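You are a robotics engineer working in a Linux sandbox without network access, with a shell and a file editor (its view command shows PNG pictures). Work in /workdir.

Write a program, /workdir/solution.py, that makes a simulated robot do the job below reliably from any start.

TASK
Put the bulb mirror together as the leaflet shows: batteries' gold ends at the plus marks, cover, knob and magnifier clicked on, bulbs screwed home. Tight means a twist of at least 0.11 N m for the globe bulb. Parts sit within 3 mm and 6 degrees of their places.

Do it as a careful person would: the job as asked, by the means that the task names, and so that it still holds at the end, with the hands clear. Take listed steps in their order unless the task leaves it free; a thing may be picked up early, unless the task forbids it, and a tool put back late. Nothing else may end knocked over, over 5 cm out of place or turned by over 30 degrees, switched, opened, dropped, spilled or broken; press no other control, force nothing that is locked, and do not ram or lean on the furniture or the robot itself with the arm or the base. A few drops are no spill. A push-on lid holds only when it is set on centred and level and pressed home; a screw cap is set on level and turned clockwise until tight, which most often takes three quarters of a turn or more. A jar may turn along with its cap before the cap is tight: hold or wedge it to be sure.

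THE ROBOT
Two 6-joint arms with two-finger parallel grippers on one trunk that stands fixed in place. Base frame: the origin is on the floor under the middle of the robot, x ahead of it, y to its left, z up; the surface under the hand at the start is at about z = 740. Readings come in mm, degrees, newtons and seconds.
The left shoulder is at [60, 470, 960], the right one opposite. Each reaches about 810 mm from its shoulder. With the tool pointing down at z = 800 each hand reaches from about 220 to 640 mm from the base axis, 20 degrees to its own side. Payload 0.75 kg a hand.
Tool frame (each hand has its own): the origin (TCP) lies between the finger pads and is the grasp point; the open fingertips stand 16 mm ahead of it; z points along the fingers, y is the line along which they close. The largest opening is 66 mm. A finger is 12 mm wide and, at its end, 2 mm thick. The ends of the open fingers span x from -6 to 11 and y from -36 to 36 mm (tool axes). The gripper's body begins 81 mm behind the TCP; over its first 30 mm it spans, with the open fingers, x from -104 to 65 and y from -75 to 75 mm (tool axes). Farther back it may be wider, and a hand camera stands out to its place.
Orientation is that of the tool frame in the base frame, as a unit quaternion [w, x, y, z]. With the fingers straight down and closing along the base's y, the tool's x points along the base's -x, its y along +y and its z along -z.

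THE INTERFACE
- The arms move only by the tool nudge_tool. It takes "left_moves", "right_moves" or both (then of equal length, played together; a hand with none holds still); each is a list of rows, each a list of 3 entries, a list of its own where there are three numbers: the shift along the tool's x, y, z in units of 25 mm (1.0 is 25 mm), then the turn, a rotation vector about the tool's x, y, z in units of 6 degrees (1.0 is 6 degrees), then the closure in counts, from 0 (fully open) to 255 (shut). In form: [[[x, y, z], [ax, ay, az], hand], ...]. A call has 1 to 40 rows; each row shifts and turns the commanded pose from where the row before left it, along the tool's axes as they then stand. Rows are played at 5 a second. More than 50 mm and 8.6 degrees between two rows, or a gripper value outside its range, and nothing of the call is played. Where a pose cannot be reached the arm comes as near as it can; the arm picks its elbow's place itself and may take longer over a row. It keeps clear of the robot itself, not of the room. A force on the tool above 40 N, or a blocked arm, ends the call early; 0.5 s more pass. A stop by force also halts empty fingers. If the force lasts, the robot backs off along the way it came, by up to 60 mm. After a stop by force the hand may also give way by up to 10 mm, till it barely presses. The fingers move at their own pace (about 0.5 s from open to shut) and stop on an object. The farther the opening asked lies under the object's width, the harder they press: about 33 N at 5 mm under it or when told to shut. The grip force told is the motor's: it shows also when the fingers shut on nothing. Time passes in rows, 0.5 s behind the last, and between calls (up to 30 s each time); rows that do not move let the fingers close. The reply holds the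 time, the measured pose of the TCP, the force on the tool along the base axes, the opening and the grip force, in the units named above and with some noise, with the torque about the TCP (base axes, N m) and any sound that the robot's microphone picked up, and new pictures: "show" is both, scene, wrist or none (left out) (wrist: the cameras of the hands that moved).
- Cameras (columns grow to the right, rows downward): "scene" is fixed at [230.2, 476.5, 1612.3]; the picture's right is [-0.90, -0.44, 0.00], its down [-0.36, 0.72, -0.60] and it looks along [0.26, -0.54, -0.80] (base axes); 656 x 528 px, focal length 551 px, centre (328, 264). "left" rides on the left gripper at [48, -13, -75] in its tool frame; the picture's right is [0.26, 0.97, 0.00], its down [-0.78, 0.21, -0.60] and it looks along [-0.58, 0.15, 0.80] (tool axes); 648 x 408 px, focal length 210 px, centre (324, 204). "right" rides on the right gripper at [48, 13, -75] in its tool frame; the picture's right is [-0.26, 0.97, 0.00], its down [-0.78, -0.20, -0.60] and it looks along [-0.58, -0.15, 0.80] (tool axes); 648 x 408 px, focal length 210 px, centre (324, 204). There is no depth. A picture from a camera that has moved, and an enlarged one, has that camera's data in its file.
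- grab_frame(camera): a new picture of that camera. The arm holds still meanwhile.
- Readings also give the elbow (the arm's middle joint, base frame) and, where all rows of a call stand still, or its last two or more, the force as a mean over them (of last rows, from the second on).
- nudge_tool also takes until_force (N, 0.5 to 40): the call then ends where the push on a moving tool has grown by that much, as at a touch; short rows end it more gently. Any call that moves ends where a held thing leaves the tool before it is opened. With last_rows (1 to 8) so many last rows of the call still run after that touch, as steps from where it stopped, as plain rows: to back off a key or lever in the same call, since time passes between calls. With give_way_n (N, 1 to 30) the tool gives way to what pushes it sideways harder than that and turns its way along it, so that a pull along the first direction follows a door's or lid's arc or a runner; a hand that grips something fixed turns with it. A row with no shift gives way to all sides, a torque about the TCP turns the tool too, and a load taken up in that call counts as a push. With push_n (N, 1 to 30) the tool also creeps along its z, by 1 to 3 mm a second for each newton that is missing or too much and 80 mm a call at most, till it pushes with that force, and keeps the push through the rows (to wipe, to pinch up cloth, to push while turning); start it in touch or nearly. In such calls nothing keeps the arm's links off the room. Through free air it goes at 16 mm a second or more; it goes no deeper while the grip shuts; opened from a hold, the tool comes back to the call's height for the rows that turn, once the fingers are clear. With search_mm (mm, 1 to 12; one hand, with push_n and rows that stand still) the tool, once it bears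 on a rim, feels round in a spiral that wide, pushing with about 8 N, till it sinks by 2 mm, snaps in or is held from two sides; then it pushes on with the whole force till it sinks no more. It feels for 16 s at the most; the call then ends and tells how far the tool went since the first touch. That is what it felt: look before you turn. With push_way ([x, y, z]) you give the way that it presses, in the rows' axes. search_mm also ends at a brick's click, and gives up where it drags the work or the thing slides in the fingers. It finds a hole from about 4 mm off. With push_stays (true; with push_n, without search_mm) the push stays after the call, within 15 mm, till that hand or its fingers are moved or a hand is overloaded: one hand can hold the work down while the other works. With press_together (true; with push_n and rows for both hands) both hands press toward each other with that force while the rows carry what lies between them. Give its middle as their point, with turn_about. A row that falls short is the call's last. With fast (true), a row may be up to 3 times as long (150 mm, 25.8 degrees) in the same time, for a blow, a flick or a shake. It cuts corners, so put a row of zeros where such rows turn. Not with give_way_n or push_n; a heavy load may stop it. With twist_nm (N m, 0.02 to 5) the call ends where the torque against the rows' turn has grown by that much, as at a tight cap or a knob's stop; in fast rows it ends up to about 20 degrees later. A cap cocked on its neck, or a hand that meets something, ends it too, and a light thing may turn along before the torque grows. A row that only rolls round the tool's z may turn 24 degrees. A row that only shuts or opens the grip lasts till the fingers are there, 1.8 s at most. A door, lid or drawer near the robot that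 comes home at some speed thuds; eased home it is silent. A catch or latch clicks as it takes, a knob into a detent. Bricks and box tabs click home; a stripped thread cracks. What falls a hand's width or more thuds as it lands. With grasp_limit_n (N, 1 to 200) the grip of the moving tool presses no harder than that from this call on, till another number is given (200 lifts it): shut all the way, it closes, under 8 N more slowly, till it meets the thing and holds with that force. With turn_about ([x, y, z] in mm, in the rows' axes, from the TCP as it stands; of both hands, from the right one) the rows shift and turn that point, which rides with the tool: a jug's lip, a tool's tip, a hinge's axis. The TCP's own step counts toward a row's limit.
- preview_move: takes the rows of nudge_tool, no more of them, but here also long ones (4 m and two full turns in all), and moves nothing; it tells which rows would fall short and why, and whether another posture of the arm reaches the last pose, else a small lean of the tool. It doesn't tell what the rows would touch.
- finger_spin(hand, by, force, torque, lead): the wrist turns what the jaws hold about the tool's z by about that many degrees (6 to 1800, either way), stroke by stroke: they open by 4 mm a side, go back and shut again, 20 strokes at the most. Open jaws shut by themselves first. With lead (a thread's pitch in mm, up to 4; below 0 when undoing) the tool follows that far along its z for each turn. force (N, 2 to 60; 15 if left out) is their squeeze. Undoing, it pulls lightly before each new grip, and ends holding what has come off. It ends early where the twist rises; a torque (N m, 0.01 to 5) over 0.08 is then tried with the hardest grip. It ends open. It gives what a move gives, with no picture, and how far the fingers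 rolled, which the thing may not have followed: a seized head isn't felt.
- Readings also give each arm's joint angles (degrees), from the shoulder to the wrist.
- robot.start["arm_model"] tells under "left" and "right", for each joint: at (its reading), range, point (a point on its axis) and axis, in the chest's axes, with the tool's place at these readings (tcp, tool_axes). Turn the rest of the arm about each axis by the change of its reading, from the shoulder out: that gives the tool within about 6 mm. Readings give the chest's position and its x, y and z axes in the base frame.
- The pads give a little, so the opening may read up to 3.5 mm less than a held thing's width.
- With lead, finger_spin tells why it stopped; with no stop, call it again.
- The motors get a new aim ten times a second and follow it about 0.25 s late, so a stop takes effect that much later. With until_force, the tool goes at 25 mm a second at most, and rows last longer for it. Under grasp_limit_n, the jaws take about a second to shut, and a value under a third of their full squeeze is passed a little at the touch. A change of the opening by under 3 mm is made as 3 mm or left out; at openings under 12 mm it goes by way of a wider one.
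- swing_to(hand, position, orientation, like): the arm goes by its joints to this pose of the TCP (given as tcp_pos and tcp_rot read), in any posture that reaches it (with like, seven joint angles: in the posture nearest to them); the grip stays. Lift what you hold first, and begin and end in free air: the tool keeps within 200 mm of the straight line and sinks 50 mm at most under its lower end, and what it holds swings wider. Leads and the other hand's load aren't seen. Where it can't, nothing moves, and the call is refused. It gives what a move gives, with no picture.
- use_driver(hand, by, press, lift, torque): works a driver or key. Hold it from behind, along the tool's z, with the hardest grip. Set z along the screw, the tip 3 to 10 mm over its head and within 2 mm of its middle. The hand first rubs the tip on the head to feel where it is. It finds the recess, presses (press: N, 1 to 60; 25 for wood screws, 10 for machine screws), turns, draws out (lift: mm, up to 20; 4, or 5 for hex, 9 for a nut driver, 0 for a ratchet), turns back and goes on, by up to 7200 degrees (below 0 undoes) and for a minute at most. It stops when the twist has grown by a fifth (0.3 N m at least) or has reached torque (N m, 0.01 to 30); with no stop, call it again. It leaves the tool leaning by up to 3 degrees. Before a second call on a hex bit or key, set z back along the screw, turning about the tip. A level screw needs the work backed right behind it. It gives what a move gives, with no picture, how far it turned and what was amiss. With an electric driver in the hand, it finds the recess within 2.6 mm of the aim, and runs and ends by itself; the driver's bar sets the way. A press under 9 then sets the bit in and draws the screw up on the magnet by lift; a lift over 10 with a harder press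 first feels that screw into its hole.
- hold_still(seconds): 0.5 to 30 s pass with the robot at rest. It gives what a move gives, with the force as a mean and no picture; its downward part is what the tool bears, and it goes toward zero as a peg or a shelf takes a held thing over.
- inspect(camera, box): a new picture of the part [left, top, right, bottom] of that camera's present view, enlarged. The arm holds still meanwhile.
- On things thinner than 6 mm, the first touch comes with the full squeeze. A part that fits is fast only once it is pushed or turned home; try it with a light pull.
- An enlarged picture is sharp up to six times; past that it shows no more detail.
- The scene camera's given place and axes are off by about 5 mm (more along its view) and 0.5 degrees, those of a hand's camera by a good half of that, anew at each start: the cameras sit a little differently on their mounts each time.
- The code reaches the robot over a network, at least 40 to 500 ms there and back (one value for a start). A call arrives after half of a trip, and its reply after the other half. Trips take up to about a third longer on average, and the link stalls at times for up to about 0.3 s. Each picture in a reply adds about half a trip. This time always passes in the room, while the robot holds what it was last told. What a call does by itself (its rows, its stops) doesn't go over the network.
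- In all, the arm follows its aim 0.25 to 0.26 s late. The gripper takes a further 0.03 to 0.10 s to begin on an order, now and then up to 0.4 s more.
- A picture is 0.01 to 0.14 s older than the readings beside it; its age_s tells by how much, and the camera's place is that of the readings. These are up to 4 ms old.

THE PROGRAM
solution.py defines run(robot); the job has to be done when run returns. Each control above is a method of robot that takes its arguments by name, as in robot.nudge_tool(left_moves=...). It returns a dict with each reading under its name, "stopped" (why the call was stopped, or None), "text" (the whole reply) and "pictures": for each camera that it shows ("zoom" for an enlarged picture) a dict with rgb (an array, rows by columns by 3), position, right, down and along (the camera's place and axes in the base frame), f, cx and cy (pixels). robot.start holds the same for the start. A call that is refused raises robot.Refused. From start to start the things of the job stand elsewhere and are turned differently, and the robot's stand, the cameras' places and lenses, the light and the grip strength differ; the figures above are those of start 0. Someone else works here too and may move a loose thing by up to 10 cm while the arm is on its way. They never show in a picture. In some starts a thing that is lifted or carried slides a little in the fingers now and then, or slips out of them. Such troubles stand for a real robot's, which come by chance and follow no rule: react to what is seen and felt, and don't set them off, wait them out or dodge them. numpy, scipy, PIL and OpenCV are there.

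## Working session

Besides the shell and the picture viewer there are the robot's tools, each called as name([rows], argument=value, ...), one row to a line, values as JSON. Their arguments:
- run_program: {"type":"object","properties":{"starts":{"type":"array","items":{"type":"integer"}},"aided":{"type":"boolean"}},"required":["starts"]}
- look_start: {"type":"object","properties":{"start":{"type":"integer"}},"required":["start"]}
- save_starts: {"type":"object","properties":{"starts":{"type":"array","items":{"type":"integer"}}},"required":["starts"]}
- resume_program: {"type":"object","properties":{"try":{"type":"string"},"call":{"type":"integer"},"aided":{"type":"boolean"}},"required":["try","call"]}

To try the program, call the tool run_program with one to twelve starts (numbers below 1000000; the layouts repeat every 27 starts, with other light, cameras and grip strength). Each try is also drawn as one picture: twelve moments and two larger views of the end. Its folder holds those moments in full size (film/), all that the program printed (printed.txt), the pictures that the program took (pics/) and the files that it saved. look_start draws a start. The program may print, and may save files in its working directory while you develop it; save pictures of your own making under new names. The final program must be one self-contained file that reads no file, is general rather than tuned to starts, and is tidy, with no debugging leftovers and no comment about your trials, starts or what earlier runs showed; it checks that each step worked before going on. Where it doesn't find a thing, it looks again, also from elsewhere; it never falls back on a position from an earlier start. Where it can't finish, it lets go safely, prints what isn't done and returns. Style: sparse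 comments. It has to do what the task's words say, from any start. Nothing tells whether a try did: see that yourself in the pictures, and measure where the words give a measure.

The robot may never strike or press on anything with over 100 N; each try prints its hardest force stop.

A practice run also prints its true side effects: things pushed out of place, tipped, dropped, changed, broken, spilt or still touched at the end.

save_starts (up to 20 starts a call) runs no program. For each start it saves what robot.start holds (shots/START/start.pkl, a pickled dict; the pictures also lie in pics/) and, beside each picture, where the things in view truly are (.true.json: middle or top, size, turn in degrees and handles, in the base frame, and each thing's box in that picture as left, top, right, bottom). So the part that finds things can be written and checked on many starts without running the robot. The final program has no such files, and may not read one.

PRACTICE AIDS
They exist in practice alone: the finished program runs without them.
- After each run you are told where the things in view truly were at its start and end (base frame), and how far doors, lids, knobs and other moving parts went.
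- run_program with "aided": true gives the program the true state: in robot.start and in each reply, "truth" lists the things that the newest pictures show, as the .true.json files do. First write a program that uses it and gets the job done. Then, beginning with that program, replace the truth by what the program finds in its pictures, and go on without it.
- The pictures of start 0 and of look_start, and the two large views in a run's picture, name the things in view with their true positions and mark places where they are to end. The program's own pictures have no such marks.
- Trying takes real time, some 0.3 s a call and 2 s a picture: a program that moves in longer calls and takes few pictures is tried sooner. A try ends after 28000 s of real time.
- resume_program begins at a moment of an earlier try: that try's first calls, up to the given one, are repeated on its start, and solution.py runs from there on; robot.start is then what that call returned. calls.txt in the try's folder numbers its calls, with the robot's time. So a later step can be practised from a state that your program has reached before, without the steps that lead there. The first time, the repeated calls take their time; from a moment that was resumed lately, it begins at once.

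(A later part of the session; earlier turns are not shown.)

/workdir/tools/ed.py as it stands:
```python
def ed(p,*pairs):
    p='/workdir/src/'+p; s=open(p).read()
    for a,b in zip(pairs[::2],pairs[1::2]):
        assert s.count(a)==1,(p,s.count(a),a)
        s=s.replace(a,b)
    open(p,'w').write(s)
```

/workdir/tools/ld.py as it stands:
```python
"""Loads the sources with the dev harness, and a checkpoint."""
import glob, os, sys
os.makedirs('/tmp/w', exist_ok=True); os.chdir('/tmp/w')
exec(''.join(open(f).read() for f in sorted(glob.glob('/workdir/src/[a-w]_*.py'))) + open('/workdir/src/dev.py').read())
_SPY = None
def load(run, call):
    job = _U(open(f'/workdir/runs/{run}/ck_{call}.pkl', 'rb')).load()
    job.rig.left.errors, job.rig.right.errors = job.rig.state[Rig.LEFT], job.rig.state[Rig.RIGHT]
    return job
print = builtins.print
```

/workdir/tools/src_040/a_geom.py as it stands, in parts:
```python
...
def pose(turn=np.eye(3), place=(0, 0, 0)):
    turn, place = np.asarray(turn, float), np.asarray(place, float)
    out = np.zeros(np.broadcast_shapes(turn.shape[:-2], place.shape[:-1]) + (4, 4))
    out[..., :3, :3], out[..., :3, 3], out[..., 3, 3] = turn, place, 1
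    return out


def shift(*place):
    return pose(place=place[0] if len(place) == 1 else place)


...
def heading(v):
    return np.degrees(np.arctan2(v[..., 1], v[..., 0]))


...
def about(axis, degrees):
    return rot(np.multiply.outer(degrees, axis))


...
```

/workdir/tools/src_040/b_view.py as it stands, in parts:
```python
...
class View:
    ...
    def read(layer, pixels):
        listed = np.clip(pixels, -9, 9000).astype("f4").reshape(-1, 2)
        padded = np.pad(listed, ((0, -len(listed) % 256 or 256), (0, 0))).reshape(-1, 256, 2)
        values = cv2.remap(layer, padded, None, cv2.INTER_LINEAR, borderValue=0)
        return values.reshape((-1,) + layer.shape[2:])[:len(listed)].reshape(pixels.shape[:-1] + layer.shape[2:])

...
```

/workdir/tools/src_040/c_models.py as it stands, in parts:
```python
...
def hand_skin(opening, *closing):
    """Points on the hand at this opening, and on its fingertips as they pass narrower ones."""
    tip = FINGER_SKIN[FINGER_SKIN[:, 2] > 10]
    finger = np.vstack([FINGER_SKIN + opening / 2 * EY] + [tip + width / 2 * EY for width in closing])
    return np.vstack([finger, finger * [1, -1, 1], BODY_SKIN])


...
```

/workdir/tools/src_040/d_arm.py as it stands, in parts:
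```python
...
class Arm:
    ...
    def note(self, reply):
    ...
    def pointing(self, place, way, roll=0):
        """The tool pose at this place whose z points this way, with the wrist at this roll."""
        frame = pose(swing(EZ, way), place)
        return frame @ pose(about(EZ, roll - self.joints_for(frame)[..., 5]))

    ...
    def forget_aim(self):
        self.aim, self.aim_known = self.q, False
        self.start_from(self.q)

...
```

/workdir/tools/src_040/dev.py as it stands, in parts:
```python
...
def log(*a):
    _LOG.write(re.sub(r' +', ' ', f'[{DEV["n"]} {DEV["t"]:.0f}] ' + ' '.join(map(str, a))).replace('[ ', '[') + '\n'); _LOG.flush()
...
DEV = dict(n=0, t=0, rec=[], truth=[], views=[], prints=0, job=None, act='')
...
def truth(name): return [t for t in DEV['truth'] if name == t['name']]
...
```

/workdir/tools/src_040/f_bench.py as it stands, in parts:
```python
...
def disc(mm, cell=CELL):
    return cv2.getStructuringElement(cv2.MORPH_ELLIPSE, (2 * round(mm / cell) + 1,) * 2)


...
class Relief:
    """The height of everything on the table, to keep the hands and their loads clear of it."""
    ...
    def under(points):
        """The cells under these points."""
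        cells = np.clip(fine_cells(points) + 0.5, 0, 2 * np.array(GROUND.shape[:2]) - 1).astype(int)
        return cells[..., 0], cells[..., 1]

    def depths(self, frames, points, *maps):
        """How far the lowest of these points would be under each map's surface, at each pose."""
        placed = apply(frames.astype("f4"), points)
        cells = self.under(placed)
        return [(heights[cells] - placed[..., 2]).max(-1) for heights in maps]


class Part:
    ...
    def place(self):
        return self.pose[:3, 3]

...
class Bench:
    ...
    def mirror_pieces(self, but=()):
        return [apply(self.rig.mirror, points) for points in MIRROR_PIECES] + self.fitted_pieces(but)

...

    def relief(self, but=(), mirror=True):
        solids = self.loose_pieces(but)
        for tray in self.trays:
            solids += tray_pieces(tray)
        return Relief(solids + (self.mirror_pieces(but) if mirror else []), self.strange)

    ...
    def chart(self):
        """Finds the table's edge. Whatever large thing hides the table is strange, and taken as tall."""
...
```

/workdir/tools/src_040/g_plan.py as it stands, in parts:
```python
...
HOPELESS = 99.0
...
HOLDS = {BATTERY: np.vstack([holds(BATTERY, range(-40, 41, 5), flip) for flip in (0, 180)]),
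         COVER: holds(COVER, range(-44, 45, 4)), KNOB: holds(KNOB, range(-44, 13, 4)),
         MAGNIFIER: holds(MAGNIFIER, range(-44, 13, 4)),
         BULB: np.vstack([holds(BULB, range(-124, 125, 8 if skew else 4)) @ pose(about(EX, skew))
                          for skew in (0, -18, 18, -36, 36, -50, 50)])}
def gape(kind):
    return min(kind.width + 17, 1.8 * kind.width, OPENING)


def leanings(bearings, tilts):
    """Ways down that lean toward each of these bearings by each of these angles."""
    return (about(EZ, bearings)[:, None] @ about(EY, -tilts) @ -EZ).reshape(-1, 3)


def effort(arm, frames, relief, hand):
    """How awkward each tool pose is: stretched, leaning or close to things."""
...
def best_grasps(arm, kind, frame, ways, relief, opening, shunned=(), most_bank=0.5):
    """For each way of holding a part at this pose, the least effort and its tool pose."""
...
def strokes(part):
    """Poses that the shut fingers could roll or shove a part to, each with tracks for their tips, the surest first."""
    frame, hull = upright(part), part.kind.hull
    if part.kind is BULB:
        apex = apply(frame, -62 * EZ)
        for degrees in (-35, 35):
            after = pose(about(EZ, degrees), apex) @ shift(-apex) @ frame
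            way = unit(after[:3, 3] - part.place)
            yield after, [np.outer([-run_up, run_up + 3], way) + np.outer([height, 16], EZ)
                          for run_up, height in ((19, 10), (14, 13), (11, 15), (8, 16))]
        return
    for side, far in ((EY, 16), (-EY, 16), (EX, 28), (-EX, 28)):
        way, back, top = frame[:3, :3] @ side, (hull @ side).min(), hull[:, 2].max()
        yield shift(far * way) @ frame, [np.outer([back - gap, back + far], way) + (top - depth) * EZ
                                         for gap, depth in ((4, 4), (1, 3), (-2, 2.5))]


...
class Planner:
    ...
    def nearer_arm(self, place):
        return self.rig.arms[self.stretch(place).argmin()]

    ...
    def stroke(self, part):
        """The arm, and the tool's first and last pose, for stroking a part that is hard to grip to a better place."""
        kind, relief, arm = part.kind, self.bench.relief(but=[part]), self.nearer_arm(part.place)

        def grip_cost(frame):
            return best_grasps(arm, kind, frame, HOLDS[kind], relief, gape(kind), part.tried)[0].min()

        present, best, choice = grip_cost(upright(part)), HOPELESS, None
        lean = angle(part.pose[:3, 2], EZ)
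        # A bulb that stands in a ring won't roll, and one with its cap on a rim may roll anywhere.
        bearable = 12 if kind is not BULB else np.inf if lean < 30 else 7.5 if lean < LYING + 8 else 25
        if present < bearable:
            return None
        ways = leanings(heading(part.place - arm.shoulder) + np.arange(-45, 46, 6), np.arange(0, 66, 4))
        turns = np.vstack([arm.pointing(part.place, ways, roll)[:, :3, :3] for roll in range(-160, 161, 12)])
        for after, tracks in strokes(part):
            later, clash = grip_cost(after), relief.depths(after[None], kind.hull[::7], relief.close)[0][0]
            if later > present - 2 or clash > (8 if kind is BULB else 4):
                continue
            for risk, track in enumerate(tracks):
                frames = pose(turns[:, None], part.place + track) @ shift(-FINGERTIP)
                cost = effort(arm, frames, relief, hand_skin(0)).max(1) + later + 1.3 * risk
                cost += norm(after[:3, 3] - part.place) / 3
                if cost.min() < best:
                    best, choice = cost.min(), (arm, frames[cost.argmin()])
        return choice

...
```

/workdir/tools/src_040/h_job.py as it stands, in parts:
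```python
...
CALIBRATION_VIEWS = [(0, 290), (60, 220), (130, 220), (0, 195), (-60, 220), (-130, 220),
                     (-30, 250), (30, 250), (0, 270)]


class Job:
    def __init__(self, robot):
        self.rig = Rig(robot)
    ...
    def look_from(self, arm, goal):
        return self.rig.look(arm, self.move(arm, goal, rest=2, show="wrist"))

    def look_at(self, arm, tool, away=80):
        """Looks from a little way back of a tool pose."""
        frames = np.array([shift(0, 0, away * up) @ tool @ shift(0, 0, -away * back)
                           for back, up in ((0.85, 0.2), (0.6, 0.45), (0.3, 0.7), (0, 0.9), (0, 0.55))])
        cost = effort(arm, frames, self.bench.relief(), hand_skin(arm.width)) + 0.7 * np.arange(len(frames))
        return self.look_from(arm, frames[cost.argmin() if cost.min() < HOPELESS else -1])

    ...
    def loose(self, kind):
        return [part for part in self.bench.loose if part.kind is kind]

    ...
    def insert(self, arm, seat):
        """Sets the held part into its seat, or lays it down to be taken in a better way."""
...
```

View /workdir/m.png

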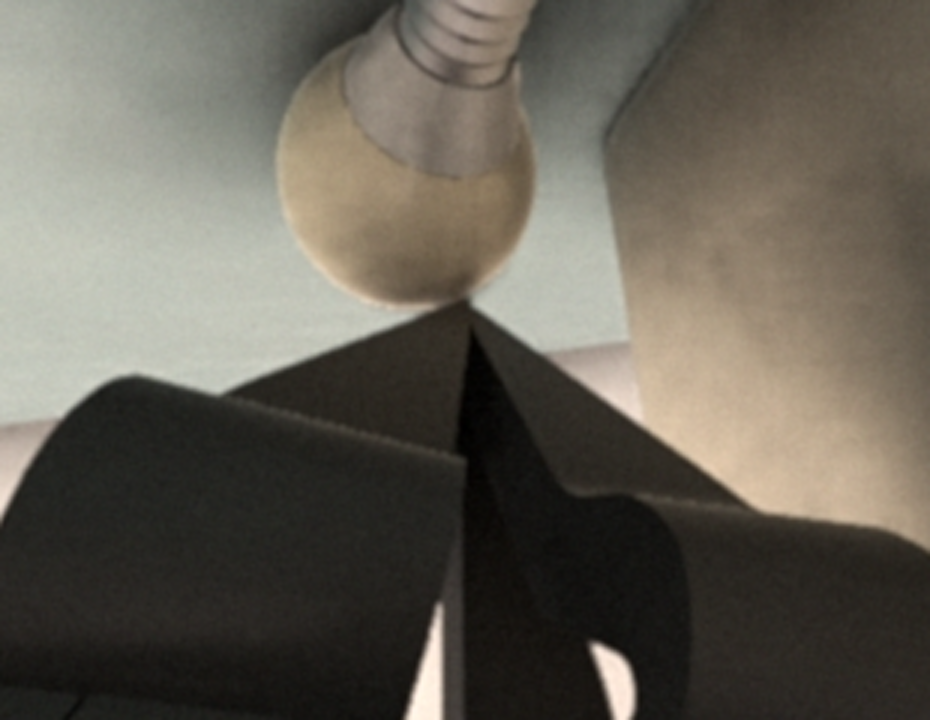

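```bash
cd /workdir && cat tools/ed.py; grep -n "^CELL\|CELL =" src/*.py; grep -n "strange" src/*.py | cut -c1-150; sed -n 1,159p src/e_rig.py | grep -n "def viewpoints" -A22
```

```text
def ed(p,*pairs):
    p='/workdir/src/'+p; s=open(p).read()
    for a,b in zip(pairs[::2],pairs[1::2]):
        assert s.count(a)==1,(p,s.count(a),a)
        s=s.replace(a,b)
    open(p,'w').write(s)
src/b_view.py:5:CELL = 5.0
src/f_bench.py:40:    def __init__(self, solids, strange):
src/f_bench.py:45:        heights = np.full(2 * np.array(strange.shape), TABLE, "f4")
src/f_bench.py:48:        self.close = np.maximum(heights, np.kron(strange, np.ones((2, 2), "f4")))
src/f_bench.py:119:        self.trays, self.edge, self.strange = [], GROUND[0, 0, 0], np.full(GROUND.shape[:2], TABLE + 92, "f4")
src/f_bench.py:146:        return Relief(solids + (self.mirror_pieces(but) if mirror else []), self.strange)
src/f_bench.py:169:        """Finds the table's edge. Whatever large thing hides the table is strange, and taken as tall."""
src/f_bench.py:177:        strange = cv2.dilate(large * (GROUND[..., 0] > self.edge + 25).astype("u1"), disc(25)) * covered
src/f_bench.py:178:        strange = filled(cv2.morphologyEx(strange, cv2.MORPH_OPEN, np.ones_like(disc(15))), 35)
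src/f_bench.py:179:        inward = CELL * cv2.distanceTransform(strange, cv2.DIST_L2, 3)
src/f_bench.py:180:        heights = strange * (TABLE + 92 + 2.6 * np.maximum(inward - 45, 0))
src/f_bench.py:181:        self.strange = cv2.dilate(heights.astype("f4"), np.ones_like(disc(10)))
139:    def viewpoints(self, arm, marks, distance, roll=0, rolls=120):
140-        """Poses from which the hand's camera sees these points from about this far, with the fault of each."""
141-        count, middle, view = 800, marks.mean(0), self.blank_view(arm)
142-        outward = np.outer(CHANCE.uniform(0, 1.1, count) ** 2, unit((middle - arm.shoulder) * [1, 1, 0]))
143-        ways = unit(CHANCE.normal(0, 0.2, (count, 3)) * [1, 1, 0] + outward - EZ)
144-        turns = arm.pointing(middle, ways, roll + CHANCE.uniform(-rolls, rolls, count))[:, :3, :3]
145-        spots = view.eye + distance * unit(view.ray(CHANCE.uniform([240, 50], [410, 180], (count, 2))))
146-        frames = pose(turns, middle) @ shift(-spots)
147-        joints = arm.joints_for(frames)
148-        fault = 3 * (1 - view.sees(apply(inv(frames), marks)).mean(1)) + angle(ways, -EZ) / 100
149-        fault += angle((frames @ arm.mount)[:, :3, 3] - middle, EZ) / 60 + abs(joints - arm.q).max(1) / 600
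150-        return frames, fault + 9 * (leeway(joints) < 3)
151-
152-
153-def arm_pieces(arm, q=None):
154-    """Convex pieces that together hold the arm."""
155-    q = arm.q if q is None else q
156-    tool, elbow = arm.frame_at(q), arm.shoulder + forward(q)[1]
157-    wrist, joint = apply(tool, -HAND * EZ), 55 * np.vstack([np.eye(3), -np.eye(3), box(*[(-0.6, 0.6)] * 3)])
158-    return [np.vstack([arm.shoulder + 1.3 * joint, elbow + joint]), np.vstack([elbow + joint, wrist + joint]),
159-            apply(tool, box((-104, 70), (-75, 75), (-170, -70))), apply(tool, box((-20, 20), (-50, 50), (-70, 17)))]
```

```bash
cd /workdir && python3 - <<'EOF'
import sys; sys.path.insert(0,'tools')
from ed import ed
ed('f_bench.py',
'''    def relief(self, but=(), mirror=True):''','''    def relief(self, but=(), mirror=True, margin=10):''',
'''        return Relief(solids + (self.mirror_pieces(but) if mirror else []), self.strange)''',
'''        strange = cv2.dilate(self.strange, np.ones_like(disc(margin)))
        return Relief(solids + (self.mirror_pieces(but) if mirror else []), strange)''',
'''        heights = strange * (TABLE + 92 + 2.6 * np.maximum(inward - 45, 0))
        self.strange = cv2.dilate(heights.astype("f4"), np.ones_like(disc(10)))''',
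'''        self.strange = (strange * (TABLE + 92 + 2.6 * np.maximum(inward - 45, 0))).astype("f4")''')
EOF
cat > /tmp/t2.py <<'EOF'
exec(open('/workdir/tools/ld.py').read())
for run,call in (('043_start1027',691),('043_start109',920),('043_start82',782),('043_start136',701)):
  job=load(run,call); job.bench.chart(); pl=job.planner; part=job.loose(BULB)[0]; arm=job.rig.left
  P=np.c_[np.full(40,760.),np.arange(300,400,2.5),np.zeros(40)]
  r0=job.bench.relief(but=[part],margin=0); print(run, 'raw wall', P[(r0.close[Relief.under(P)]>800).argmax(),1], part.place)
  base=part.pose.copy()
  for dy,turn in ((0,0),(17,17)):
    part.pose=pose(about(EZ,turn)@base[:3,:3], base[:3,3]+[0,dy,0])
    ways = leanings(heading(part.place - arm.shoulder) + np.arange(-45, 46, 6), np.arange(0, 66, 4))
    turns = np.vstack([arm.pointing(part.place, ways, roll)[:, :3, :3] for roll in range(-160, 161, 12)])
    for margin in (10,5,0):
      relief=job.bench.relief(but=[part],margin=margin)
      after,tracks=next(strokes(part)); out=[]
      for track in tracks:
        frames = pose(turns[:, None], part.place + track) @ shift(-FINGERTIP)
        out.append(effort(arm, frames, relief, hand_skin(0)).max(1).min())
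      print('   dy',dy,'margin',margin,np.array(out),'after %.1f'%best_grasps(arm, BULB, after, HOLDS[BULB], relief, gape(BULB))[0].min(), 'now %.1f'%best_grasps(arm, BULB, part.pose, HOLDS[BULB], relief, gape(BULB))[0].min())
EOF
python3 /tmp/t2.py
```

```text
043_start1027 raw wall 357.5 [757.5 310.4 757.8]
   dy 0 margin 10 [99.  14.6  6.6  5.2] after 8.2 now 99.0
   dy 0 margin 5 [99.   6.4  5.2  4.5] after 6.5 now 99.0
   dy 0 margin 0 [99.   5.   4.4  4.2] after 5.6 now 99.0
   dy 17 margin 10 [99.  99.  99.  11.1] after 15.7 now 99.0
   dy 17 margin 5 [99.  99.  99.   6.5] after 13.4 now 99.0
   dy 17 margin 0 [99.   9.4  6.4  5.1] after 6.5 now 99.0
043_start109 raw wall 362.5 [764.4 316.4 758.6]
   dy 0 margin 10 [99.  99.  13.4  5.3] after 7.2 now 99.0
   dy 0 margin 5 [99.  14.5  6.4  5.3] after 5.8 now 99.0
   dy 0 margin 0 [99.   6.5  4.9  4.6] after 5.8 now 99.0
   dy 17 margin 10 [99. 99. 99. 99.] after 99.0 now 99.0
   dy 17 margin 5 [99. 99. 99. 99.] after 13.4 now 99.0
   dy 17 margin 0 [99.  99.  11.5  6.5] after 12.0 now 99.0
043_start82 raw wall 357.5 [762.5 313.7 758.5]
   dy 0 margin 10 [99.  99.  13.9  6.5] after 8.0 now 99.0
   dy 0 margin 5 [99.  14.5  6.7  5. ] after 6.9 now 99.0
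   dy 0 margin 0 [99.   6.6  5.2  5. ] after 5.6 now 99.0
   dy 17 margin 10 [99. 99. 99. 99.] after 99.0 now 99.0
   dy 17 margin 5 [99. 99. 99. 14.] after 13.4 now 99.0
   dy 17 margin 0 [99.  99.   6.8  6.7] after 12.5 now 99.0
043_start136 raw wall 357.5 [766.4 313.2 758.6]
   dy 0 margin 10 [99.  99.  13.8 10.7] after 10.4 now 99.0
   dy 0 margin 5 [99.  99.   6.7  6.3] after 6.5 now 99.0
   dy 0 margin 0 [99.   6.6  5.4  4.8] after 5.5 now 99.0
   dy 17 margin 10 [99. 99. 99. 99.] after 99.0 now 99.0
   dy 17 margin 5 [99. 99. 99. 99.] after 99.0 now 99.0
   dy 17 margin 0 [99.  99.  99.  10.4] after 12.0 now 99.0
```

```bash
cd /workdir && cat > solution.py <<'EOF'
import numpy as np
from scipy.spatial.transform import Rotation
def run(robot):
    r = robot.start
    def step(v, rest=0):
        w, *xyz = r["left_tcp_rot"]; R = Rotation.from_quat([*xyz, w]).as_matrix()
        return robot.nudge_tool(left_moves=[[(R.T @ v / 25).tolist(), [0, 0, 0], 255]] + [[[0, 0, 0], [0, 0, 0], 255]] * rest, show="wrist")
    def tell(tag):
        t = [t for t in r["truth"] if t["name"] == "globe bulb" and t["centre"][0] > 600][0]
        print(tag, r["left_tcp_pos"], r["left_wrist_force"], t["centre"], t["yaw"], t["tilt"])
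    for n in range(8):
        r = step(np.array([-1.7, -2.5, 0.3])); tell(n)
    for n in range(4):
        r = step(np.array([0, 0, 4.])); tell('up')
    robot.hold_still(seconds=3); r = step(np.array([0, 0, 4.])); tell('later')
EOF
```

```text
(no output)
```

resume_program(try="042_start1027", call=691, aided=true)

```text
start 1027: the program ran to its end; ended at 1123 s after 14 calls; force stops 0; side effects: mir bulb1 is still touched; picture: runs/046_start1027/film.png
truly, at the start (base frame, mm): bulb mirror middle [523.0, -117.0, 762.0], turned -88.0 degrees; battery middle [341.0, 103.0, 747.0], turned 105.0 degrees; battery middle [488.0, 329.0, 747.0], turned -24.0 degrees; battery cover middle [441.0, 201.0, 756.0], turned -88.0 degrees; dimmer knob middle [463.0, -359.0, 753.0], turned -36.0 degrees; round magnifier middle [436.0, -557.0, 750.0], turned -30.0 degrees; globe bulb middle [754.0, 319.0, 755.0], turned -142.0 degrees; globe bulb middle [608.0, 217.0, 765.0], turned 13.0 degrees; globe bulb middle [577.0, 60.0, 755.0], turned -92.0 degrees; globe bulb middle [508.0, -345.0, 760.0], turned -154.0 degrees; globe bulb middle [477.0, -421.0, 760.0], turned -144.0 degrees; globe bulb middle [647.0, -609.0, 755.0], turned 68.0 degrees; battery tray middle [536.0, 204.0, 749.0], turned -88.0 degrees; bulb tray middle [501.0, -413.0, 749.0], turned -90.0 degrees
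truly, at the end (base frame, mm): bulb mirror middle [394.0, -126.0, 762.0], turned -100.0 degrees; battery cover middle [308.0, -81.0, 777.0], turned -100.0 degrees; dimmer knob middle [288.0, -194.0, 774.0], turned -6.0 degrees; round magnifier middle [370.0, -167.0, 777.0], turned 90.0 degrees; globe bulb middle [748.0, 312.0, 755.0], turned -126.0 degrees; globe bulb middle [375.0, -3.0, 797.0], turned 163.0 degrees; globe bulb middle [398.0, -247.0, 797.0], turned -65.0 degrees; globe bulb middle [503.0, -25.0, 797.0], turned 165.0 degrees; globe bulb middle [439.0, -14.0, 797.0], turned -85.0 degrees; globe bulb middle [462.0, -258.0, 797.0], turned 105.0 degrees; wash tub middle [690.0, 520.0, 785.0], turned -90.0 degrees; battery tray middle [537.0, 204.0, 749.0], turned -88.0 degrees; blue pyjama top middle [693.0, 529.0, 776.0], its own corners (two of the hem, then the upper outer ends) [[614.0, 525.0, 745.0], [686.0, 533.0, 745.0], [742.0, 431.0, 745.0], [638.0, 606.0, 745.0]], the middle of its top edge [777.0, 506.0, 749.0], 20% lying open; bulb tray middle [501.0, -413.0, 749.0], turned -90.0 degrees
0 [764.3, 317.3, 792.8] [1.7, -0.9, 1.0] [755.0, 321.0, 755.0] -146.0 75
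1 [764.0, 317.7, 792.2] [7.5, -1.8, 6.4] [755.0, 321.0, 755.0] -148.0 75
2 [763.8, 316.7, 792.4] [6.2, -0.6, 6.6] [755.0, 320.0, 755.0] -145.0 75
3 [762.6, 316.1, 792.7] [8.3, -0.6, 6.0] [754.0, 320.0, 755.0] -146.0 74
4 [760.1, 310.0, 793.6] [8.0, -1.7, 6.1] [753.0, 317.0, 755.0] -135.0 73
5 [757.3, 301.7, 792.9] [7.7, -2.6, 6.4] [752.0, 312.0, 756.0] -122.0 79
6 [756.1, 299.7, 793.1] [7.4, -2.8, 5.6] [752.0, 312.0, 756.0] -123.0 79
7 [753.7, 295.1, 793.0] [5.9, -3.6, 5.3] [751.0, 311.0, 756.0] -123.0 78
up [752.2, 294.7, 792.7] [3.4, -2.6, 5.6] [750.0, 311.0, 756.0] -124.0 75
up [751.1, 294.6, 793.0] [4.9, -1.9, 3.8] [750.0, 311.0, 755.0] -125.0 74
up [749.6, 294.8, 792.7] [7.6, -4.0, 2.3] [749.0, 311.0, 755.0] -126.0 72
up [748.7, 294.9, 792.8] [6.4, -3.5, 1.2] [749.0, 312.0, 755.0] -126.0 72
later [748.0, 295.4, 792.8] [8.6, -3.9, -0.6] [748.0, 312.0, 755.0] -126.0 72
```

```bash
cd /workdir && python3 - <<'EOF'
import sys; sys.path.insert(0,'tools')
from ed import ed
ed('g_plan.py',
'''            yield after, [np.outer([-run_up, run_up + 3], way) + np.outer([height, 16], EZ)
                          for run_up, height in ((19, 10), (14, 13), (11, 15), (8, 16))]''',
'''            # A finger that passes over the top of the globe would roll it back.
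            yield after, [np.outer([-run_up, end], way) + np.outer([height, 16], EZ)
                          for run_up, height, end in ((19, 10, 22), (14, 13, 13), (11, 15, 8), (8, 16, 4))]''',
'''        kind, relief, arm = part.kind, self.bench.relief(but=[part]), self.nearer_arm(part.place)

        def grip_cost(frame):
            return best_grasps(arm, kind, frame, HOLDS[kind], relief, gape(kind), part.tried)[0].min()
''',
'''        kind, arm = part.kind, self.nearer_arm(part.place)
        roomy, tight = (self.bench.relief(but=[part], margin=mm) for mm in (10, 0))

        def grip_cost(frame, relief=roomy):
            return best_grasps(arm, kind, frame, HOLDS[kind], relief, gape(kind), part.tried)[0].min()
''',
'''            later, clash = grip_cost(after), relief.depths(after[None], kind.hull[::7], relief.close)[0][0]
''',
'''            later = min(grip_cost(after), grip_cost(after, tight) + 20)
            clash = tight.depths(after[None], kind.hull[::7], tight.close)[0][0]
''',
'''                cost = effort(arm, frames, relief, hand_skin(0)).max(1) + later + 1.3 * risk
                cost += norm(after[:3, 3] - part.place) / 3
''',
'''                safe, close = (effort(arm, frames, relief, hand_skin(0)).max(1) for relief in (roomy, tight))
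                cost = np.minimum(safe, close + 1.5) + later + 2 * risk + norm(after[:3, 3] - part.place) / 3
''')
ed('h_job.py',
'''        frames = np.array([shift(0, 0, away * up) @ tool @ shift(0, 0, -away * back)
                           for back, up in ((0.85, 0.2), (0.6, 0.45), (0.3, 0.7), (0, 0.9), (0, 0.55))])
        cost = effort(arm, frames, self.bench.relief(), hand_skin(arm.width)) + 0.7 * np.arange(len(frames))
        return self.look_from(arm, frames[cost.argmin() if cost.min() < HOPELESS else -1])''',
'''        frames = np.array([shift(0, 0, away * up) @ tool @ shift(0, 0, -away * back) for back, up, _ in RETREATS])
        cost = effort(arm, frames, self.bench.relief(), hand_skin(arm.width)) + RETREATS[:, 2]
        return self.look_from(arm, frames[cost.argmin() if cost.min() < HOPELESS else -1])''',
'''                     (-30, 250), (30, 250), (0, 270)]
''',
'''                     (-30, 250), (30, 250), (0, 270)]
# How far back and up from a tool pose to take a look, and how much worse that view is.
RETREATS = np.array([(0.85, 0.2, 0), (0.6, 0.45, 0.7), (0.3, 0.7, 1.4), (0, 0.9, 2.1), (1, 0.7, 9), (1.2, 1.2, 12),
                     (0, 0.55, 2.8)])
''')
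EOF
cat >> src/dev.py <<'EOF'
def hardest_bulb_first(job):
    """Practice: only fetch the bulb nearest to the tub."""
    job.bench.steps = job.bench.steps[5:]
    plain = Job.loose
    def loose(self, kind):
        parts = [p for p in plain(self, kind) if kind is not BULB or (p.place[0] > 590 and p.place[1] > 240) or p.place[1] > 330 or getattr(p, 'mine', 0)]
        return sorted(parts, key=lambda p: -(p.place[0] + 2 * p.place[1]))[:1] if kind is BULB else parts
    Job.loose = loose
    Planner.pull_into_reach = Planner.pull_aside = lambda *a: None
    Planner.screwing = lambda *a: True
def holds_or_free(job):
    far = [t['centre'] for t in truth('globe bulb') if t['centre'][1] > 200 and t['centre'][0] > 640]
    log(' TRUE', far, [t['centre'] for t in truth('wash tub')])
    return any(a.load for a in job.arms) or DEV['n'] > 260 or DEV['prints'] > 7
EOF
./build.sh dev 'patch=hardest_bulb_first, stop=holds_or_free'; python3 tools/lint.py 2>&1 | tail -5
```

```text
unused ['run']
undefined {'namedtuple'}
```

run_program(starts=[163,190,217,244,271,298,325,352], aided=true)

```text
start 163: the program ran to its end; ended at 259 s after 102 calls; force stops 0; side effects: mir bulb1 is still touched; picture: runs/047_start163/film.png
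truly, at the start (base frame, mm): bulb mirror middle [523.0, -117.0, 762.0], turned -88.0 degrees; battery middle [341.0, 103.0, 747.0], turned 105.0 degrees; battery middle [488.0, 329.0, 747.0], turned -24.0 degrees; battery cover middle [441.0, 201.0, 756.0], turned -88.0 degrees; dimmer knob middle [463.0, -359.0, 753.0], turned -36.0 degrees; round magnifier middle [436.0, -557.0, 750.0], turned -30.0 degrees; globe bulb middle [754.0, 319.0, 755.0], turned -142.0 degrees; globe bulb middle [608.0, 217.0, 765.0], turned 13.0 degrees; globe bulb middle [577.0, 60.0, 755.0], turned -92.0 degrees; globe bulb middle [508.0, -345.0, 760.0], turned -154.0 degrees; globe bulb middle [477.0, -421.0, 760.0], turned -144.0 degrees; globe bulb middle [647.0, -609.0, 755.0], turned 68.0 degrees; battery tray middle [536.0, 204.0, 749.0], turned -88.0 degrees
truly, at the end (base frame, mm): bulb mirror middle [523.0, -117.0, 762.0], turned -88.0 degrees; battery middle [341.0, 103.0, 747.0], turned 105.0 degrees; battery cover middle [441.0, 201.0, 756.0], turned -88.0 degrees; dimmer knob middle [463.0, -359.0, 753.0], turned -36.0 degrees; round magnifier middle [436.0, -557.0, 750.0], turned -30.0 degrees; globe bulb middle [708.0, 285.0, 787.0], turned 1.0 degrees; globe bulb middle [608.0, 217.0, 765.0], turned 13.0 degrees; globe bulb middle [577.0, 60.0, 755.0], turned -92.0 degrees; globe bulb middle [508.0, -345.0, 760.0], turned -154.0 degrees; globe bulb middle [477.0, -421.0, 760.0], turned -144.0 degrees; globe bulb middle [647.0, -609.0, 755.0], turned 68.0 degrees; battery tray middle [536.0, 204.0, 749.0], turned -88.0 degrees; wash tub middle [690.0, 522.0, 785.0], turned -90.0 degrees; blue pyjama top middle [693.0, 531.0, 776.0], its own corners (two of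 the hem, then the upper outer ends) [[614.0, 526.0, 745.0], [686.0, 535.0, 745.0], [743.0, 433.0, 745.0], [638.0, 608.0, 745.0]], the middle of its top edge [777.0, 508.0, 749.0], 21% lying open; bulb tray middle [501.0, -413.0, 749.0], turned -90.0 degrees

start 190: the program ran to its end; ended at 271 s after 91 calls; force stops 0; side effects: mir bulb1 is still touched; picture: runs/047_start190/film.png
truly, at the start (base frame, mm): bulb mirror middle [523.0, -117.0, 762.0], turned -88.0 degrees; battery middle [341.0, 103.0, 747.0], turned 105.0 degrees; battery middle [488.0, 329.0, 747.0], turned -24.0 degrees; battery cover middle [441.0, 201.0, 756.0], turned -88.0 degrees; dimmer knob middle [463.0, -359.0, 753.0], turned -36.0 degrees; round magnifier middle [436.0, -557.0, 750.0], turned -30.0 degrees; globe bulb middle [754.0, 319.0, 755.0], turned -142.0 degrees; globe bulb middle [608.0, 217.0, 765.0], turned 13.0 degrees; globe bulb middle [577.0, 60.0, 755.0], turned -92.0 degrees; globe bulb middle [508.0, -345.0, 760.0], turned -154.0 degrees; globe bulb middle [477.0, -421.0, 760.0], turned -144.0 degrees; globe bulb middle [647.0, -609.0, 755.0], turned 68.0 degrees; battery tray middle [536.0, 204.0, 749.0], turned -88.0 degrees
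truly, at the end (base frame, mm): bulb mirror middle [523.0, -117.0, 762.0], turned -88.0 degrees; battery middle [341.0, 103.0, 747.0], turned 105.0 degrees; battery middle [488.0, 329.0, 747.0], turned -24.0 degrees; battery cover middle [441.0, 201.0, 756.0], turned -88.0 degrees; dimmer knob middle [463.0, -359.0, 753.0], turned -36.0 degrees; round magnifier middle [436.0, -557.0, 750.0], turned -30.0 degrees; globe bulb middle [715.0, 267.0, 783.0], turned 33.0 degrees; globe bulb middle [608.0, 217.0, 765.0], turned 13.0 degrees; globe bulb middle [577.0, 60.0, 755.0], turned -92.0 degrees; globe bulb middle [508.0, -345.0, 760.0], turned -154.0 degrees; globe bulb middle [477.0, -421.0, 760.0], turned -144.0 degrees; globe bulb middle [647.0, -609.0, 755.0], turned 68.0 degrees; battery tray middle [536.0, 204.0, 749.0], turned -88.0 degrees; wash tub middle [690.0, 520.0, 785.0], turned -90.0 degrees; blue pyjama top middle [693.0, 529.0, 776.0], its own corners (two of the hem, then the upper outer ends) [[614.0, 525.0, 745.0], [686.0, 533.0, 745.0], [742.0, 431.0, 745.0], [638.0, 606.0, 745.0]], the middle of its top edge [777.0, 506.0, 749.0], 20% lying open; bulb tray middle [501.0, -413.0, 749.0], turned -90.0 degrees
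the left hand missed its grip; trying again
the bulb has been moved; trying again

start 217: the program ran to its end; ended at 291 s after 121 calls; force stops 0; side effects: mir bulb1 is still touched; picture: runs/047_start217/film.png
truly, at the start (base frame, mm): bulb mirror middle [523.0, -117.0, 762.0], turned -88.0 degrees; battery middle [341.0, 103.0, 747.0], turned 105.0 degrees; battery middle [488.0, 329.0, 747.0], turned -24.0 degrees; battery cover middle [441.0, 201.0, 756.0], turned -88.0 degrees; dimmer knob middle [463.0, -359.0, 753.0], turned -36.0 degrees; round magnifier middle [436.0, -557.0, 750.0], turned -30.0 degrees; globe bulb middle [754.0, 319.0, 755.0], turned -142.0 degrees; globe bulb middle [608.0, 217.0, 765.0], turned 13.0 degrees; globe bulb middle [577.0, 60.0, 755.0], turned -92.0 degrees; globe bulb middle [508.0, -345.0, 760.0], turned -154.0 degrees; globe bulb middle [477.0, -421.0, 760.0], turned -144.0 degrees; globe bulb middle [647.0, -609.0, 755.0], turned 68.0 degrees; bulb tray middle [501.0, -413.0, 749.0], turned -90.0 degrees; battery tray middle [536.0, 204.0, 749.0], turned -88.0 degrees
truly, at the end (base frame, mm): bulb mirror middle [523.0, -117.0, 762.0], turned -88.0 degrees; battery middle [341.0, 103.0, 747.0], turned 105.0 degrees; battery middle [488.0, 329.0, 747.0], turned -24.0 degrees; battery cover middle [441.0, 201.0, 756.0], turned -88.0 degrees; dimmer knob middle [463.0, -359.0, 753.0], turned -36.0 degrees; round magnifier middle [436.0, -557.0, 750.0], turned -30.0 degrees; globe bulb middle [685.0, 296.0, 786.0], turned -15.0 degrees; globe bulb middle [608.0, 217.0, 765.0], turned 13.0 degrees; globe bulb middle [577.0, 60.0, 755.0], turned -92.0 degrees; globe bulb middle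 [508.0, -345.0, 760.0], turned -154.0 degrees; globe bulb middle [477.0, -421.0, 760.0], turned -144.0 degrees; globe bulb middle [647.0, -609.0, 755.0], turned 68.0 degrees; battery tray middle [536.0, 204.0, 749.0], turned -88.0 degrees; wash tub middle [690.0, 520.0, 785.0], turned -90.0 degrees; blue pyjama top middle [693.0, 529.0, 776.0], its own corners (two of the hem, then the upper outer ends) [[614.0, 525.0, 745.0], [686.0, 533.0, 745.0], [742.0, 431.0, 745.0], [638.0, 606.0, 745.0]], the middle of its top edge [777.0, 506.0, 749.0], 20% lying open; bulb tray middle [501.0, -413.0, 749.0], turned -90.0 degrees

start 244: the program ran to its end; ended at 236 s after 78 calls; force stops 0; side effects: mir bulb1 is still touched; picture: runs/047_start244/film.png
truly, at the start (base frame, mm): bulb mirror middle [523.0, -117.0, 762.0], turned -88.0 degrees; battery middle [341.0, 103.0, 747.0], turned 105.0 degrees; battery middle [488.0, 329.0, 747.0], turned -24.0 degrees; battery cover middle [441.0, 201.0, 756.0], turned -88.0 degrees; dimmer knob middle [463.0, -359.0, 753.0], turned -36.0 degrees; round magnifier middle [436.0, -557.0, 750.0], turned -30.0 degrees; globe bulb middle [754.0, 319.0, 755.0], turned -142.0 degrees; globe bulb middle [608.0, 217.0, 765.0], turned 13.0 degrees; globe bulb middle [577.0, 60.0, 755.0], turned -92.0 degrees; globe bulb middle [508.0, -345.0, 760.0], turned -154.0 degrees; globe bulb middle [477.0, -421.0, 760.0], turned -144.0 degrees; globe bulb middle [647.0, -609.0, 755.0], turned 68.0 degrees; bulb tray middle [501.0, -413.0, 749.0], turned -90.0 degrees; battery tray middle [536.0, 204.0, 749.0], turned -88.0 degrees
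truly, at the end (base frame, mm): bulb mirror middle [523.0, -117.0, 762.0], turned -88.0 degrees; battery middle [341.0, 103.0, 747.0], turned 105.0 degrees; battery middle [488.0, 329.0, 747.0], turned -24.0 degrees; battery cover middle [441.0, 201.0, 756.0], turned -88.0 degrees; dimmer knob middle [463.0, -359.0, 753.0], turned -36.0 degrees; round magnifier middle [436.0, -557.0, 750.0], turned -30.0 degrees; globe bulb middle [698.0, 281.0, 785.0], turned 5.0 degrees; globe bulb middle [608.0, 217.0, 765.0], turned 13.0 degrees; globe bulb middle [577.0, 60.0, 755.0], turned -92.0 degrees; globe bulb middle [508.0, -345.0, 760.0], turned -154.0 degrees; globe bulb middle [477.0, -421.0, 760.0], turned -144.0 degrees; globe bulb middle [647.0, -609.0, 755.0], turned 68.0 degrees; battery tray middle [536.0, 204.0, 749.0], turned -88.0 degrees; wash tub middle [690.0, 520.0, 785.0], turned -90.0 degrees; blue pyjama top middle [693.0, 529.0, 776.0], its own corners (two of the hem, then the upper outer ends) [[614.0, 525.0, 745.0], [686.0, 533.0, 745.0], [742.0, 431.0, 745.0], [638.0, 606.0, 745.0]], the middle of its top edge [777.0, 506.0, 749.0], 20% lying open; bulb tray middle [501.0, -413.0, 749.0], turned -90.0 degrees

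start 271: the program ran to its end; ended at 178 s after 63 calls; force stops 0; side effects: mir bulb1 is still touched; picture: runs/047_start271/film.png
truly, at the start (base frame, mm): bulb mirror middle [523.0, -117.0, 762.0], turned -88.0 degrees; battery middle [341.0, 103.0, 747.0], turned 105.0 degrees; battery middle [488.0, 329.0, 747.0], turned -24.0 degrees; battery cover middle [441.0, 201.0, 756.0], turned -88.0 degrees; dimmer knob middle [463.0, -359.0, 753.0], turned -36.0 degrees; round magnifier middle [436.0, -557.0, 750.0], turned -30.0 degrees; globe bulb middle [754.0, 319.0, 755.0], turned -142.0 degrees; globe bulb middle [608.0, 217.0, 765.0], turned 13.0 degrees; globe bulb middle [577.0, 60.0, 755.0], turned -92.0 degrees; globe bulb middle [508.0, -345.0, 760.0], turned -154.0 degrees; globe bulb middle [477.0, -421.0, 760.0], turned -144.0 degrees; globe bulb middle [647.0, -609.0, 755.0], turned 68.0 degrees; battery tray middle [536.0, 204.0, 749.0], turned -88.0 degrees
truly, at the end (base frame, mm): bulb mirror middle [523.0, -117.0, 762.0], turned -88.0 degrees; battery middle [341.0, 103.0, 747.0], turned 105.0 degrees; battery middle [488.0, 329.0, 747.0], turned -24.0 degrees; battery cover middle [441.0, 201.0, 756.0], turned -88.0 degrees; dimmer knob middle [463.0, -359.0, 753.0], turned -36.0 degrees; round magnifier middle [436.0, -557.0, 750.0], turned -30.0 degrees; globe bulb middle [710.0, 264.0, 785.0], turned 28.0 degrees; globe bulb middle [608.0, 217.0, 765.0], turned 13.0 degrees; globe bulb middle [577.0, 60.0, 755.0], turned -92.0 degrees; globe bulb middle [508.0, -345.0, 760.0], turned -154.0 degrees; globe bulb middle [477.0, -421.0, 760.0], turned -144.0 degrees; globe bulb middle [647.0, -609.0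, 755.0], turned 68.0 degrees; battery tray middle [536.0, 204.0, 749.0], turned -88.0 degrees; wash tub middle [690.0, 520.0, 785.0], turned -90.0 degrees; blue pyjama top middle [693.0, 529.0, 776.0], its own corners (two of the hem, then the upper outer ends) [[614.0, 525.0, 745.0], [686.0, 533.0, 745.0], [742.0, 431.0, 745.0], [638.0, 606.0, 745.0]], the middle of its top edge [777.0, 506.0, 749.0], 20% lying open; bulb tray middle [501.0, -413.0, 749.0], turned -90.0 degrees

start 298: the program ran to its end; ended at 280 s after 92 calls; force stops 0; side effects: mir bulb1 is still touched; picture: runs/047_start298/film.png
truly, at the start (base frame, mm): bulb mirror middle [523.0, -117.0, 762.0], turned -88.0 degrees; battery middle [341.0, 103.0, 747.0], turned 105.0 degrees; battery middle [488.0, 329.0, 747.0], turned -24.0 degrees; battery cover middle [441.0, 201.0, 756.0], turned -88.0 degrees; dimmer knob middle [463.0, -359.0, 753.0], turned -36.0 degrees; round magnifier middle [436.0, -557.0, 750.0], turned -30.0 degrees; globe bulb middle [754.0, 319.0, 755.0], turned -142.0 degrees; globe bulb middle [608.0, 217.0, 765.0], turned 13.0 degrees; globe bulb middle [577.0, 60.0, 755.0], turned -92.0 degrees; globe bulb middle [508.0, -345.0, 760.0], turned -154.0 degrees; globe bulb middle [477.0, -421.0, 760.0], turned -144.0 degrees; globe bulb middle [647.0, -609.0, 755.0], turned 68.0 degrees; bulb tray middle [501.0, -413.0, 749.0], turned -90.0 degrees
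truly, at the end (base frame, mm): bulb mirror middle [523.0, -117.0, 762.0], turned -88.0 degrees; battery middle [341.0, 103.0, 747.0], turned 105.0 degrees; battery middle [488.0, 329.0, 747.0], turned -24.0 degrees; battery cover middle [441.0, 201.0, 756.0], turned -88.0 degrees; dimmer knob middle [463.0, -359.0, 753.0], turned -36.0 degrees; round magnifier middle [436.0, -557.0, 750.0], turned -30.0 degrees; globe bulb middle [687.0, 292.0, 783.0], turned 19.0 degrees; globe bulb middle [608.0, 217.0, 765.0], turned 13.0 degrees; globe bulb middle [577.0, 60.0, 755.0], turned -92.0 degrees; globe bulb middle [508.0, -345.0, 760.0], turned -154.0 degrees; globe bulb middle [477.0, -421.0, 760.0], turned -144.0 degrees; globe bulb middle [647.0, -609.0, 755.0], turned 68.0 degrees; battery tray middle [536.0, 204.0, 749.0], turned -88.0 degrees; wash tub middle [690.0, 520.0, 785.0], turned -90.0 degrees; blue pyjama top middle [693.0, 529.0, 776.0], its own corners (two of the hem, then the upper outer ends) [[614.0, 525.0, 745.0], [686.0, 533.0, 745.0], [742.0, 431.0, 745.0], [638.0, 606.0, 745.0]], the middle of its top edge [777.0, 506.0, 749.0], 20% lying open; bulb tray middle [501.0, -413.0, 749.0], turned -90.0 degrees
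no bulb was found; trying again

start 325: the program ran to its end; ended at 195 s after 71 calls; force stops 0; side effects: mir bulb1 is still touched; picture: runs/047_start325/film.png
truly, at the start (base frame, mm): bulb mirror middle [523.0, -117.0, 762.0], turned -88.0 degrees; battery middle [341.0, 103.0, 747.0], turned 105.0 degrees; battery middle [488.0, 329.0, 747.0], turned -24.0 degrees; battery cover middle [441.0, 201.0, 756.0], turned -88.0 degrees; dimmer knob middle [463.0, -359.0, 753.0], turned -36.0 degrees; round magnifier middle [436.0, -557.0, 750.0], turned -30.0 degrees; globe bulb middle [754.0, 319.0, 755.0], turned -142.0 degrees; globe bulb middle [608.0, 217.0, 765.0], turned 13.0 degrees; globe bulb middle [577.0, 60.0, 755.0], turned -92.0 degrees; globe bulb middle [508.0, -345.0, 760.0], turned -154.0 degrees; globe bulb middle [477.0, -421.0, 760.0], turned -144.0 degrees; globe bulb middle [647.0, -609.0, 755.0], turned 68.0 degrees; battery tray middle [536.0, 204.0, 749.0], turned -88.0 degrees; bulb tray middle [501.0, -413.0, 749.0], turned -90.0 degrees
truly, at the end (base frame, mm): bulb mirror middle [523.0, -117.0, 762.0], turned -88.0 degrees; battery middle [341.0, 103.0, 747.0], turned 105.0 degrees; battery middle [488.0, 329.0, 747.0], turned -24.0 degrees; battery cover middle [441.0, 201.0, 756.0], turned -88.0 degrees; dimmer knob middle [463.0, -359.0, 753.0], turned -36.0 degrees; round magnifier middle [436.0, -557.0, 750.0], turned -30.0 degrees; globe bulb middle [726.0, 281.0, 786.0], turned -23.0 degrees; globe bulb middle [608.0, 217.0, 765.0], turned 13.0 degrees; globe bulb middle [577.0, 60.0, 755.0], turned -92.0 degrees; globe bulb middle [508.0, -345.0, 760.0], turned -154.0 degrees; globe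 bulb middle [477.0, -421.0, 760.0], turned -144.0 degrees; globe bulb middle [647.0, -609.0, 755.0], turned 68.0 degrees; battery tray middle [536.0, 204.0, 749.0], turned -88.0 degrees; wash tub middle [690.0, 520.0, 785.0], turned -90.0 degrees; bulb tray middle [501.0, -413.0, 749.0], turned -90.0 degrees; mirror leaflet middle [805.0, -171.0, 873.0], turned -84.0 degrees

start 352: the program ran to its end; ended at 248 s after 92 calls; force stops 0; side effects: mir bulb1 is still touched; picture: runs/047_start352/film.png
truly, at the start (base frame, mm): bulb mirror middle [523.0, -117.0, 762.0], turned -88.0 degrees; battery middle [341.0, 103.0, 747.0], turned 105.0 degrees; battery middle [488.0, 329.0, 747.0], turned -24.0 degrees; battery cover middle [441.0, 201.0, 756.0], turned -88.0 degrees; dimmer knob middle [463.0, -359.0, 753.0], turned -36.0 degrees; round magnifier middle [436.0, -557.0, 750.0], turned -30.0 degrees; globe bulb middle [754.0, 319.0, 755.0], turned -142.0 degrees; globe bulb middle [608.0, 217.0, 765.0], turned 13.0 degrees; globe bulb middle [577.0, 60.0, 755.0], turned -92.0 degrees; globe bulb middle [508.0, -345.0, 760.0], turned -154.0 degrees; globe bulb middle [477.0, -421.0, 760.0], turned -144.0 degrees; globe bulb middle [647.0, -609.0, 755.0], turned 68.0 degrees; battery tray middle [536.0, 204.0, 749.0], turned -88.0 degrees; bulb tray middle [501.0, -413.0, 749.0], turned -90.0 degrees
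truly, at the end (base frame, mm): bulb mirror middle [523.0, -117.0, 762.0], turned -88.0 degrees; battery middle [341.0, 103.0, 747.0], turned 105.0 degrees; battery middle [488.0, 329.0, 747.0], turned -24.0 degrees; battery cover middle [441.0, 201.0, 756.0], turned -88.0 degrees; dimmer knob middle [463.0, -359.0, 753.0], turned -36.0 degrees; round magnifier middle [436.0, -557.0, 750.0], turned -30.0 degrees; globe bulb middle [689.0, 289.0, 786.0], turned 53.0 degrees; globe bulb middle [608.0, 217.0, 765.0], turned 9.0 degrees; globe bulb middle [577.0, 60.0, 755.0], turned -92.0 degrees; globe bulb middle [508.0, -345.0, 760.0], turned -154.0 degrees; globe bulb middle [477.0, -421.0, 760.0], turned -144.0 degrees; globe bulb middle [647.0, -609.0, 755.0], turned 68.0 degrees; battery tray middle [536.0, 204.0, 749.0], turned -88.0 degrees; wash tub middle [690.0, 520.0, 785.0], turned -90.0 degrees; blue pyjama top middle [693.0, 529.0, 776.0], its own corners (two of the hem, then the upper outer ends) [[614.0, 525.0, 745.0], [686.0, 533.0, 745.0], [742.0, 431.0, 745.0], [638.0, 606.0, 745.0]], the middle of its top edge [777.0, 506.0, 749.0], 20% lying open; bulb tray middle [501.0, -413.0, 749.0], turned -90.0 degrees
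the left hand missed its grip; trying again
the bulb has been moved; trying again
```

```bash
cd /workdir; for d in runs/047_start*; do echo -n "${d##*start}: "; grep -E "TRUE|STROKE|lower|PRINT" $d/log.txt | sed -E 's/^\[[0-9]+ [0-9]+\] +//; s/TRUE \[\[([0-9]+)\.0, ([0-9]+)\.0.*/(\1,\2)/; s/TRUE.*/./; s/STROKE_OUT left/S/; s/lower x[0-9] z ([0-9.]+) .*off \[[^ ]+ [^ ]+ ([^]]+)\].*/z\1+\2/; s/PRINT the left hand missed.*/MISS/; s/PRINT.*/P/' | uniq | tr '\n' ' '; echo; done
cat >> src/dev.py <<'EOF'
def take_over(job):
    """Practice: carries a checkpoint of another try of the same start over to this one."""
    r = _SPY.hold_still(seconds=0.5)
    for arm in job.arms:
        arm.note(r); arm.forget_aim(); arm.closure = 0; arm.trim = np.zeros(6)
    job.mirror_known, job.bench.loose = False, []
    job.bench.chart()
EOF
./build.sh dev 'resume=("043_start1027",667), patch=take_over'
```

```text
163: (754,319) S  z769.4+5.5 (751,340) S  z775.6+-1.  (750,320) S  z772.5+10.2 (706,283) (708,285) 
190: (754,319) S  z772.4+5.6 (737,285) MISS (737,285) S  P (745,318) S  z769.5+-0.9 (717,263) (715,267) 
217: (754,319) S  z776.0+5.3 (751,314) S  z772.8+5.  (741,298) S  z769.4+6.5 (738,296) S  z769.6+7.5 (685,296) 
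244: (754,319) S  z769.2+7.4 (745,308) S  z768.6+4.2 (699,281) (698,281) 
271: (754,319) S  z772.1+4.2 (712,266) (710,264) 
298: (754,319) P (754,319) S  z772.7+4.  (688,290) (687,293) 
325: (754,319) S  z771.3+5.7 (726,280) (726,281) 
352: (754,319) S  z772.0+10.3 (737,294) MISS (737,294) P (751,314) S  z771.3+3.5 (685,290) (689,289) 
```

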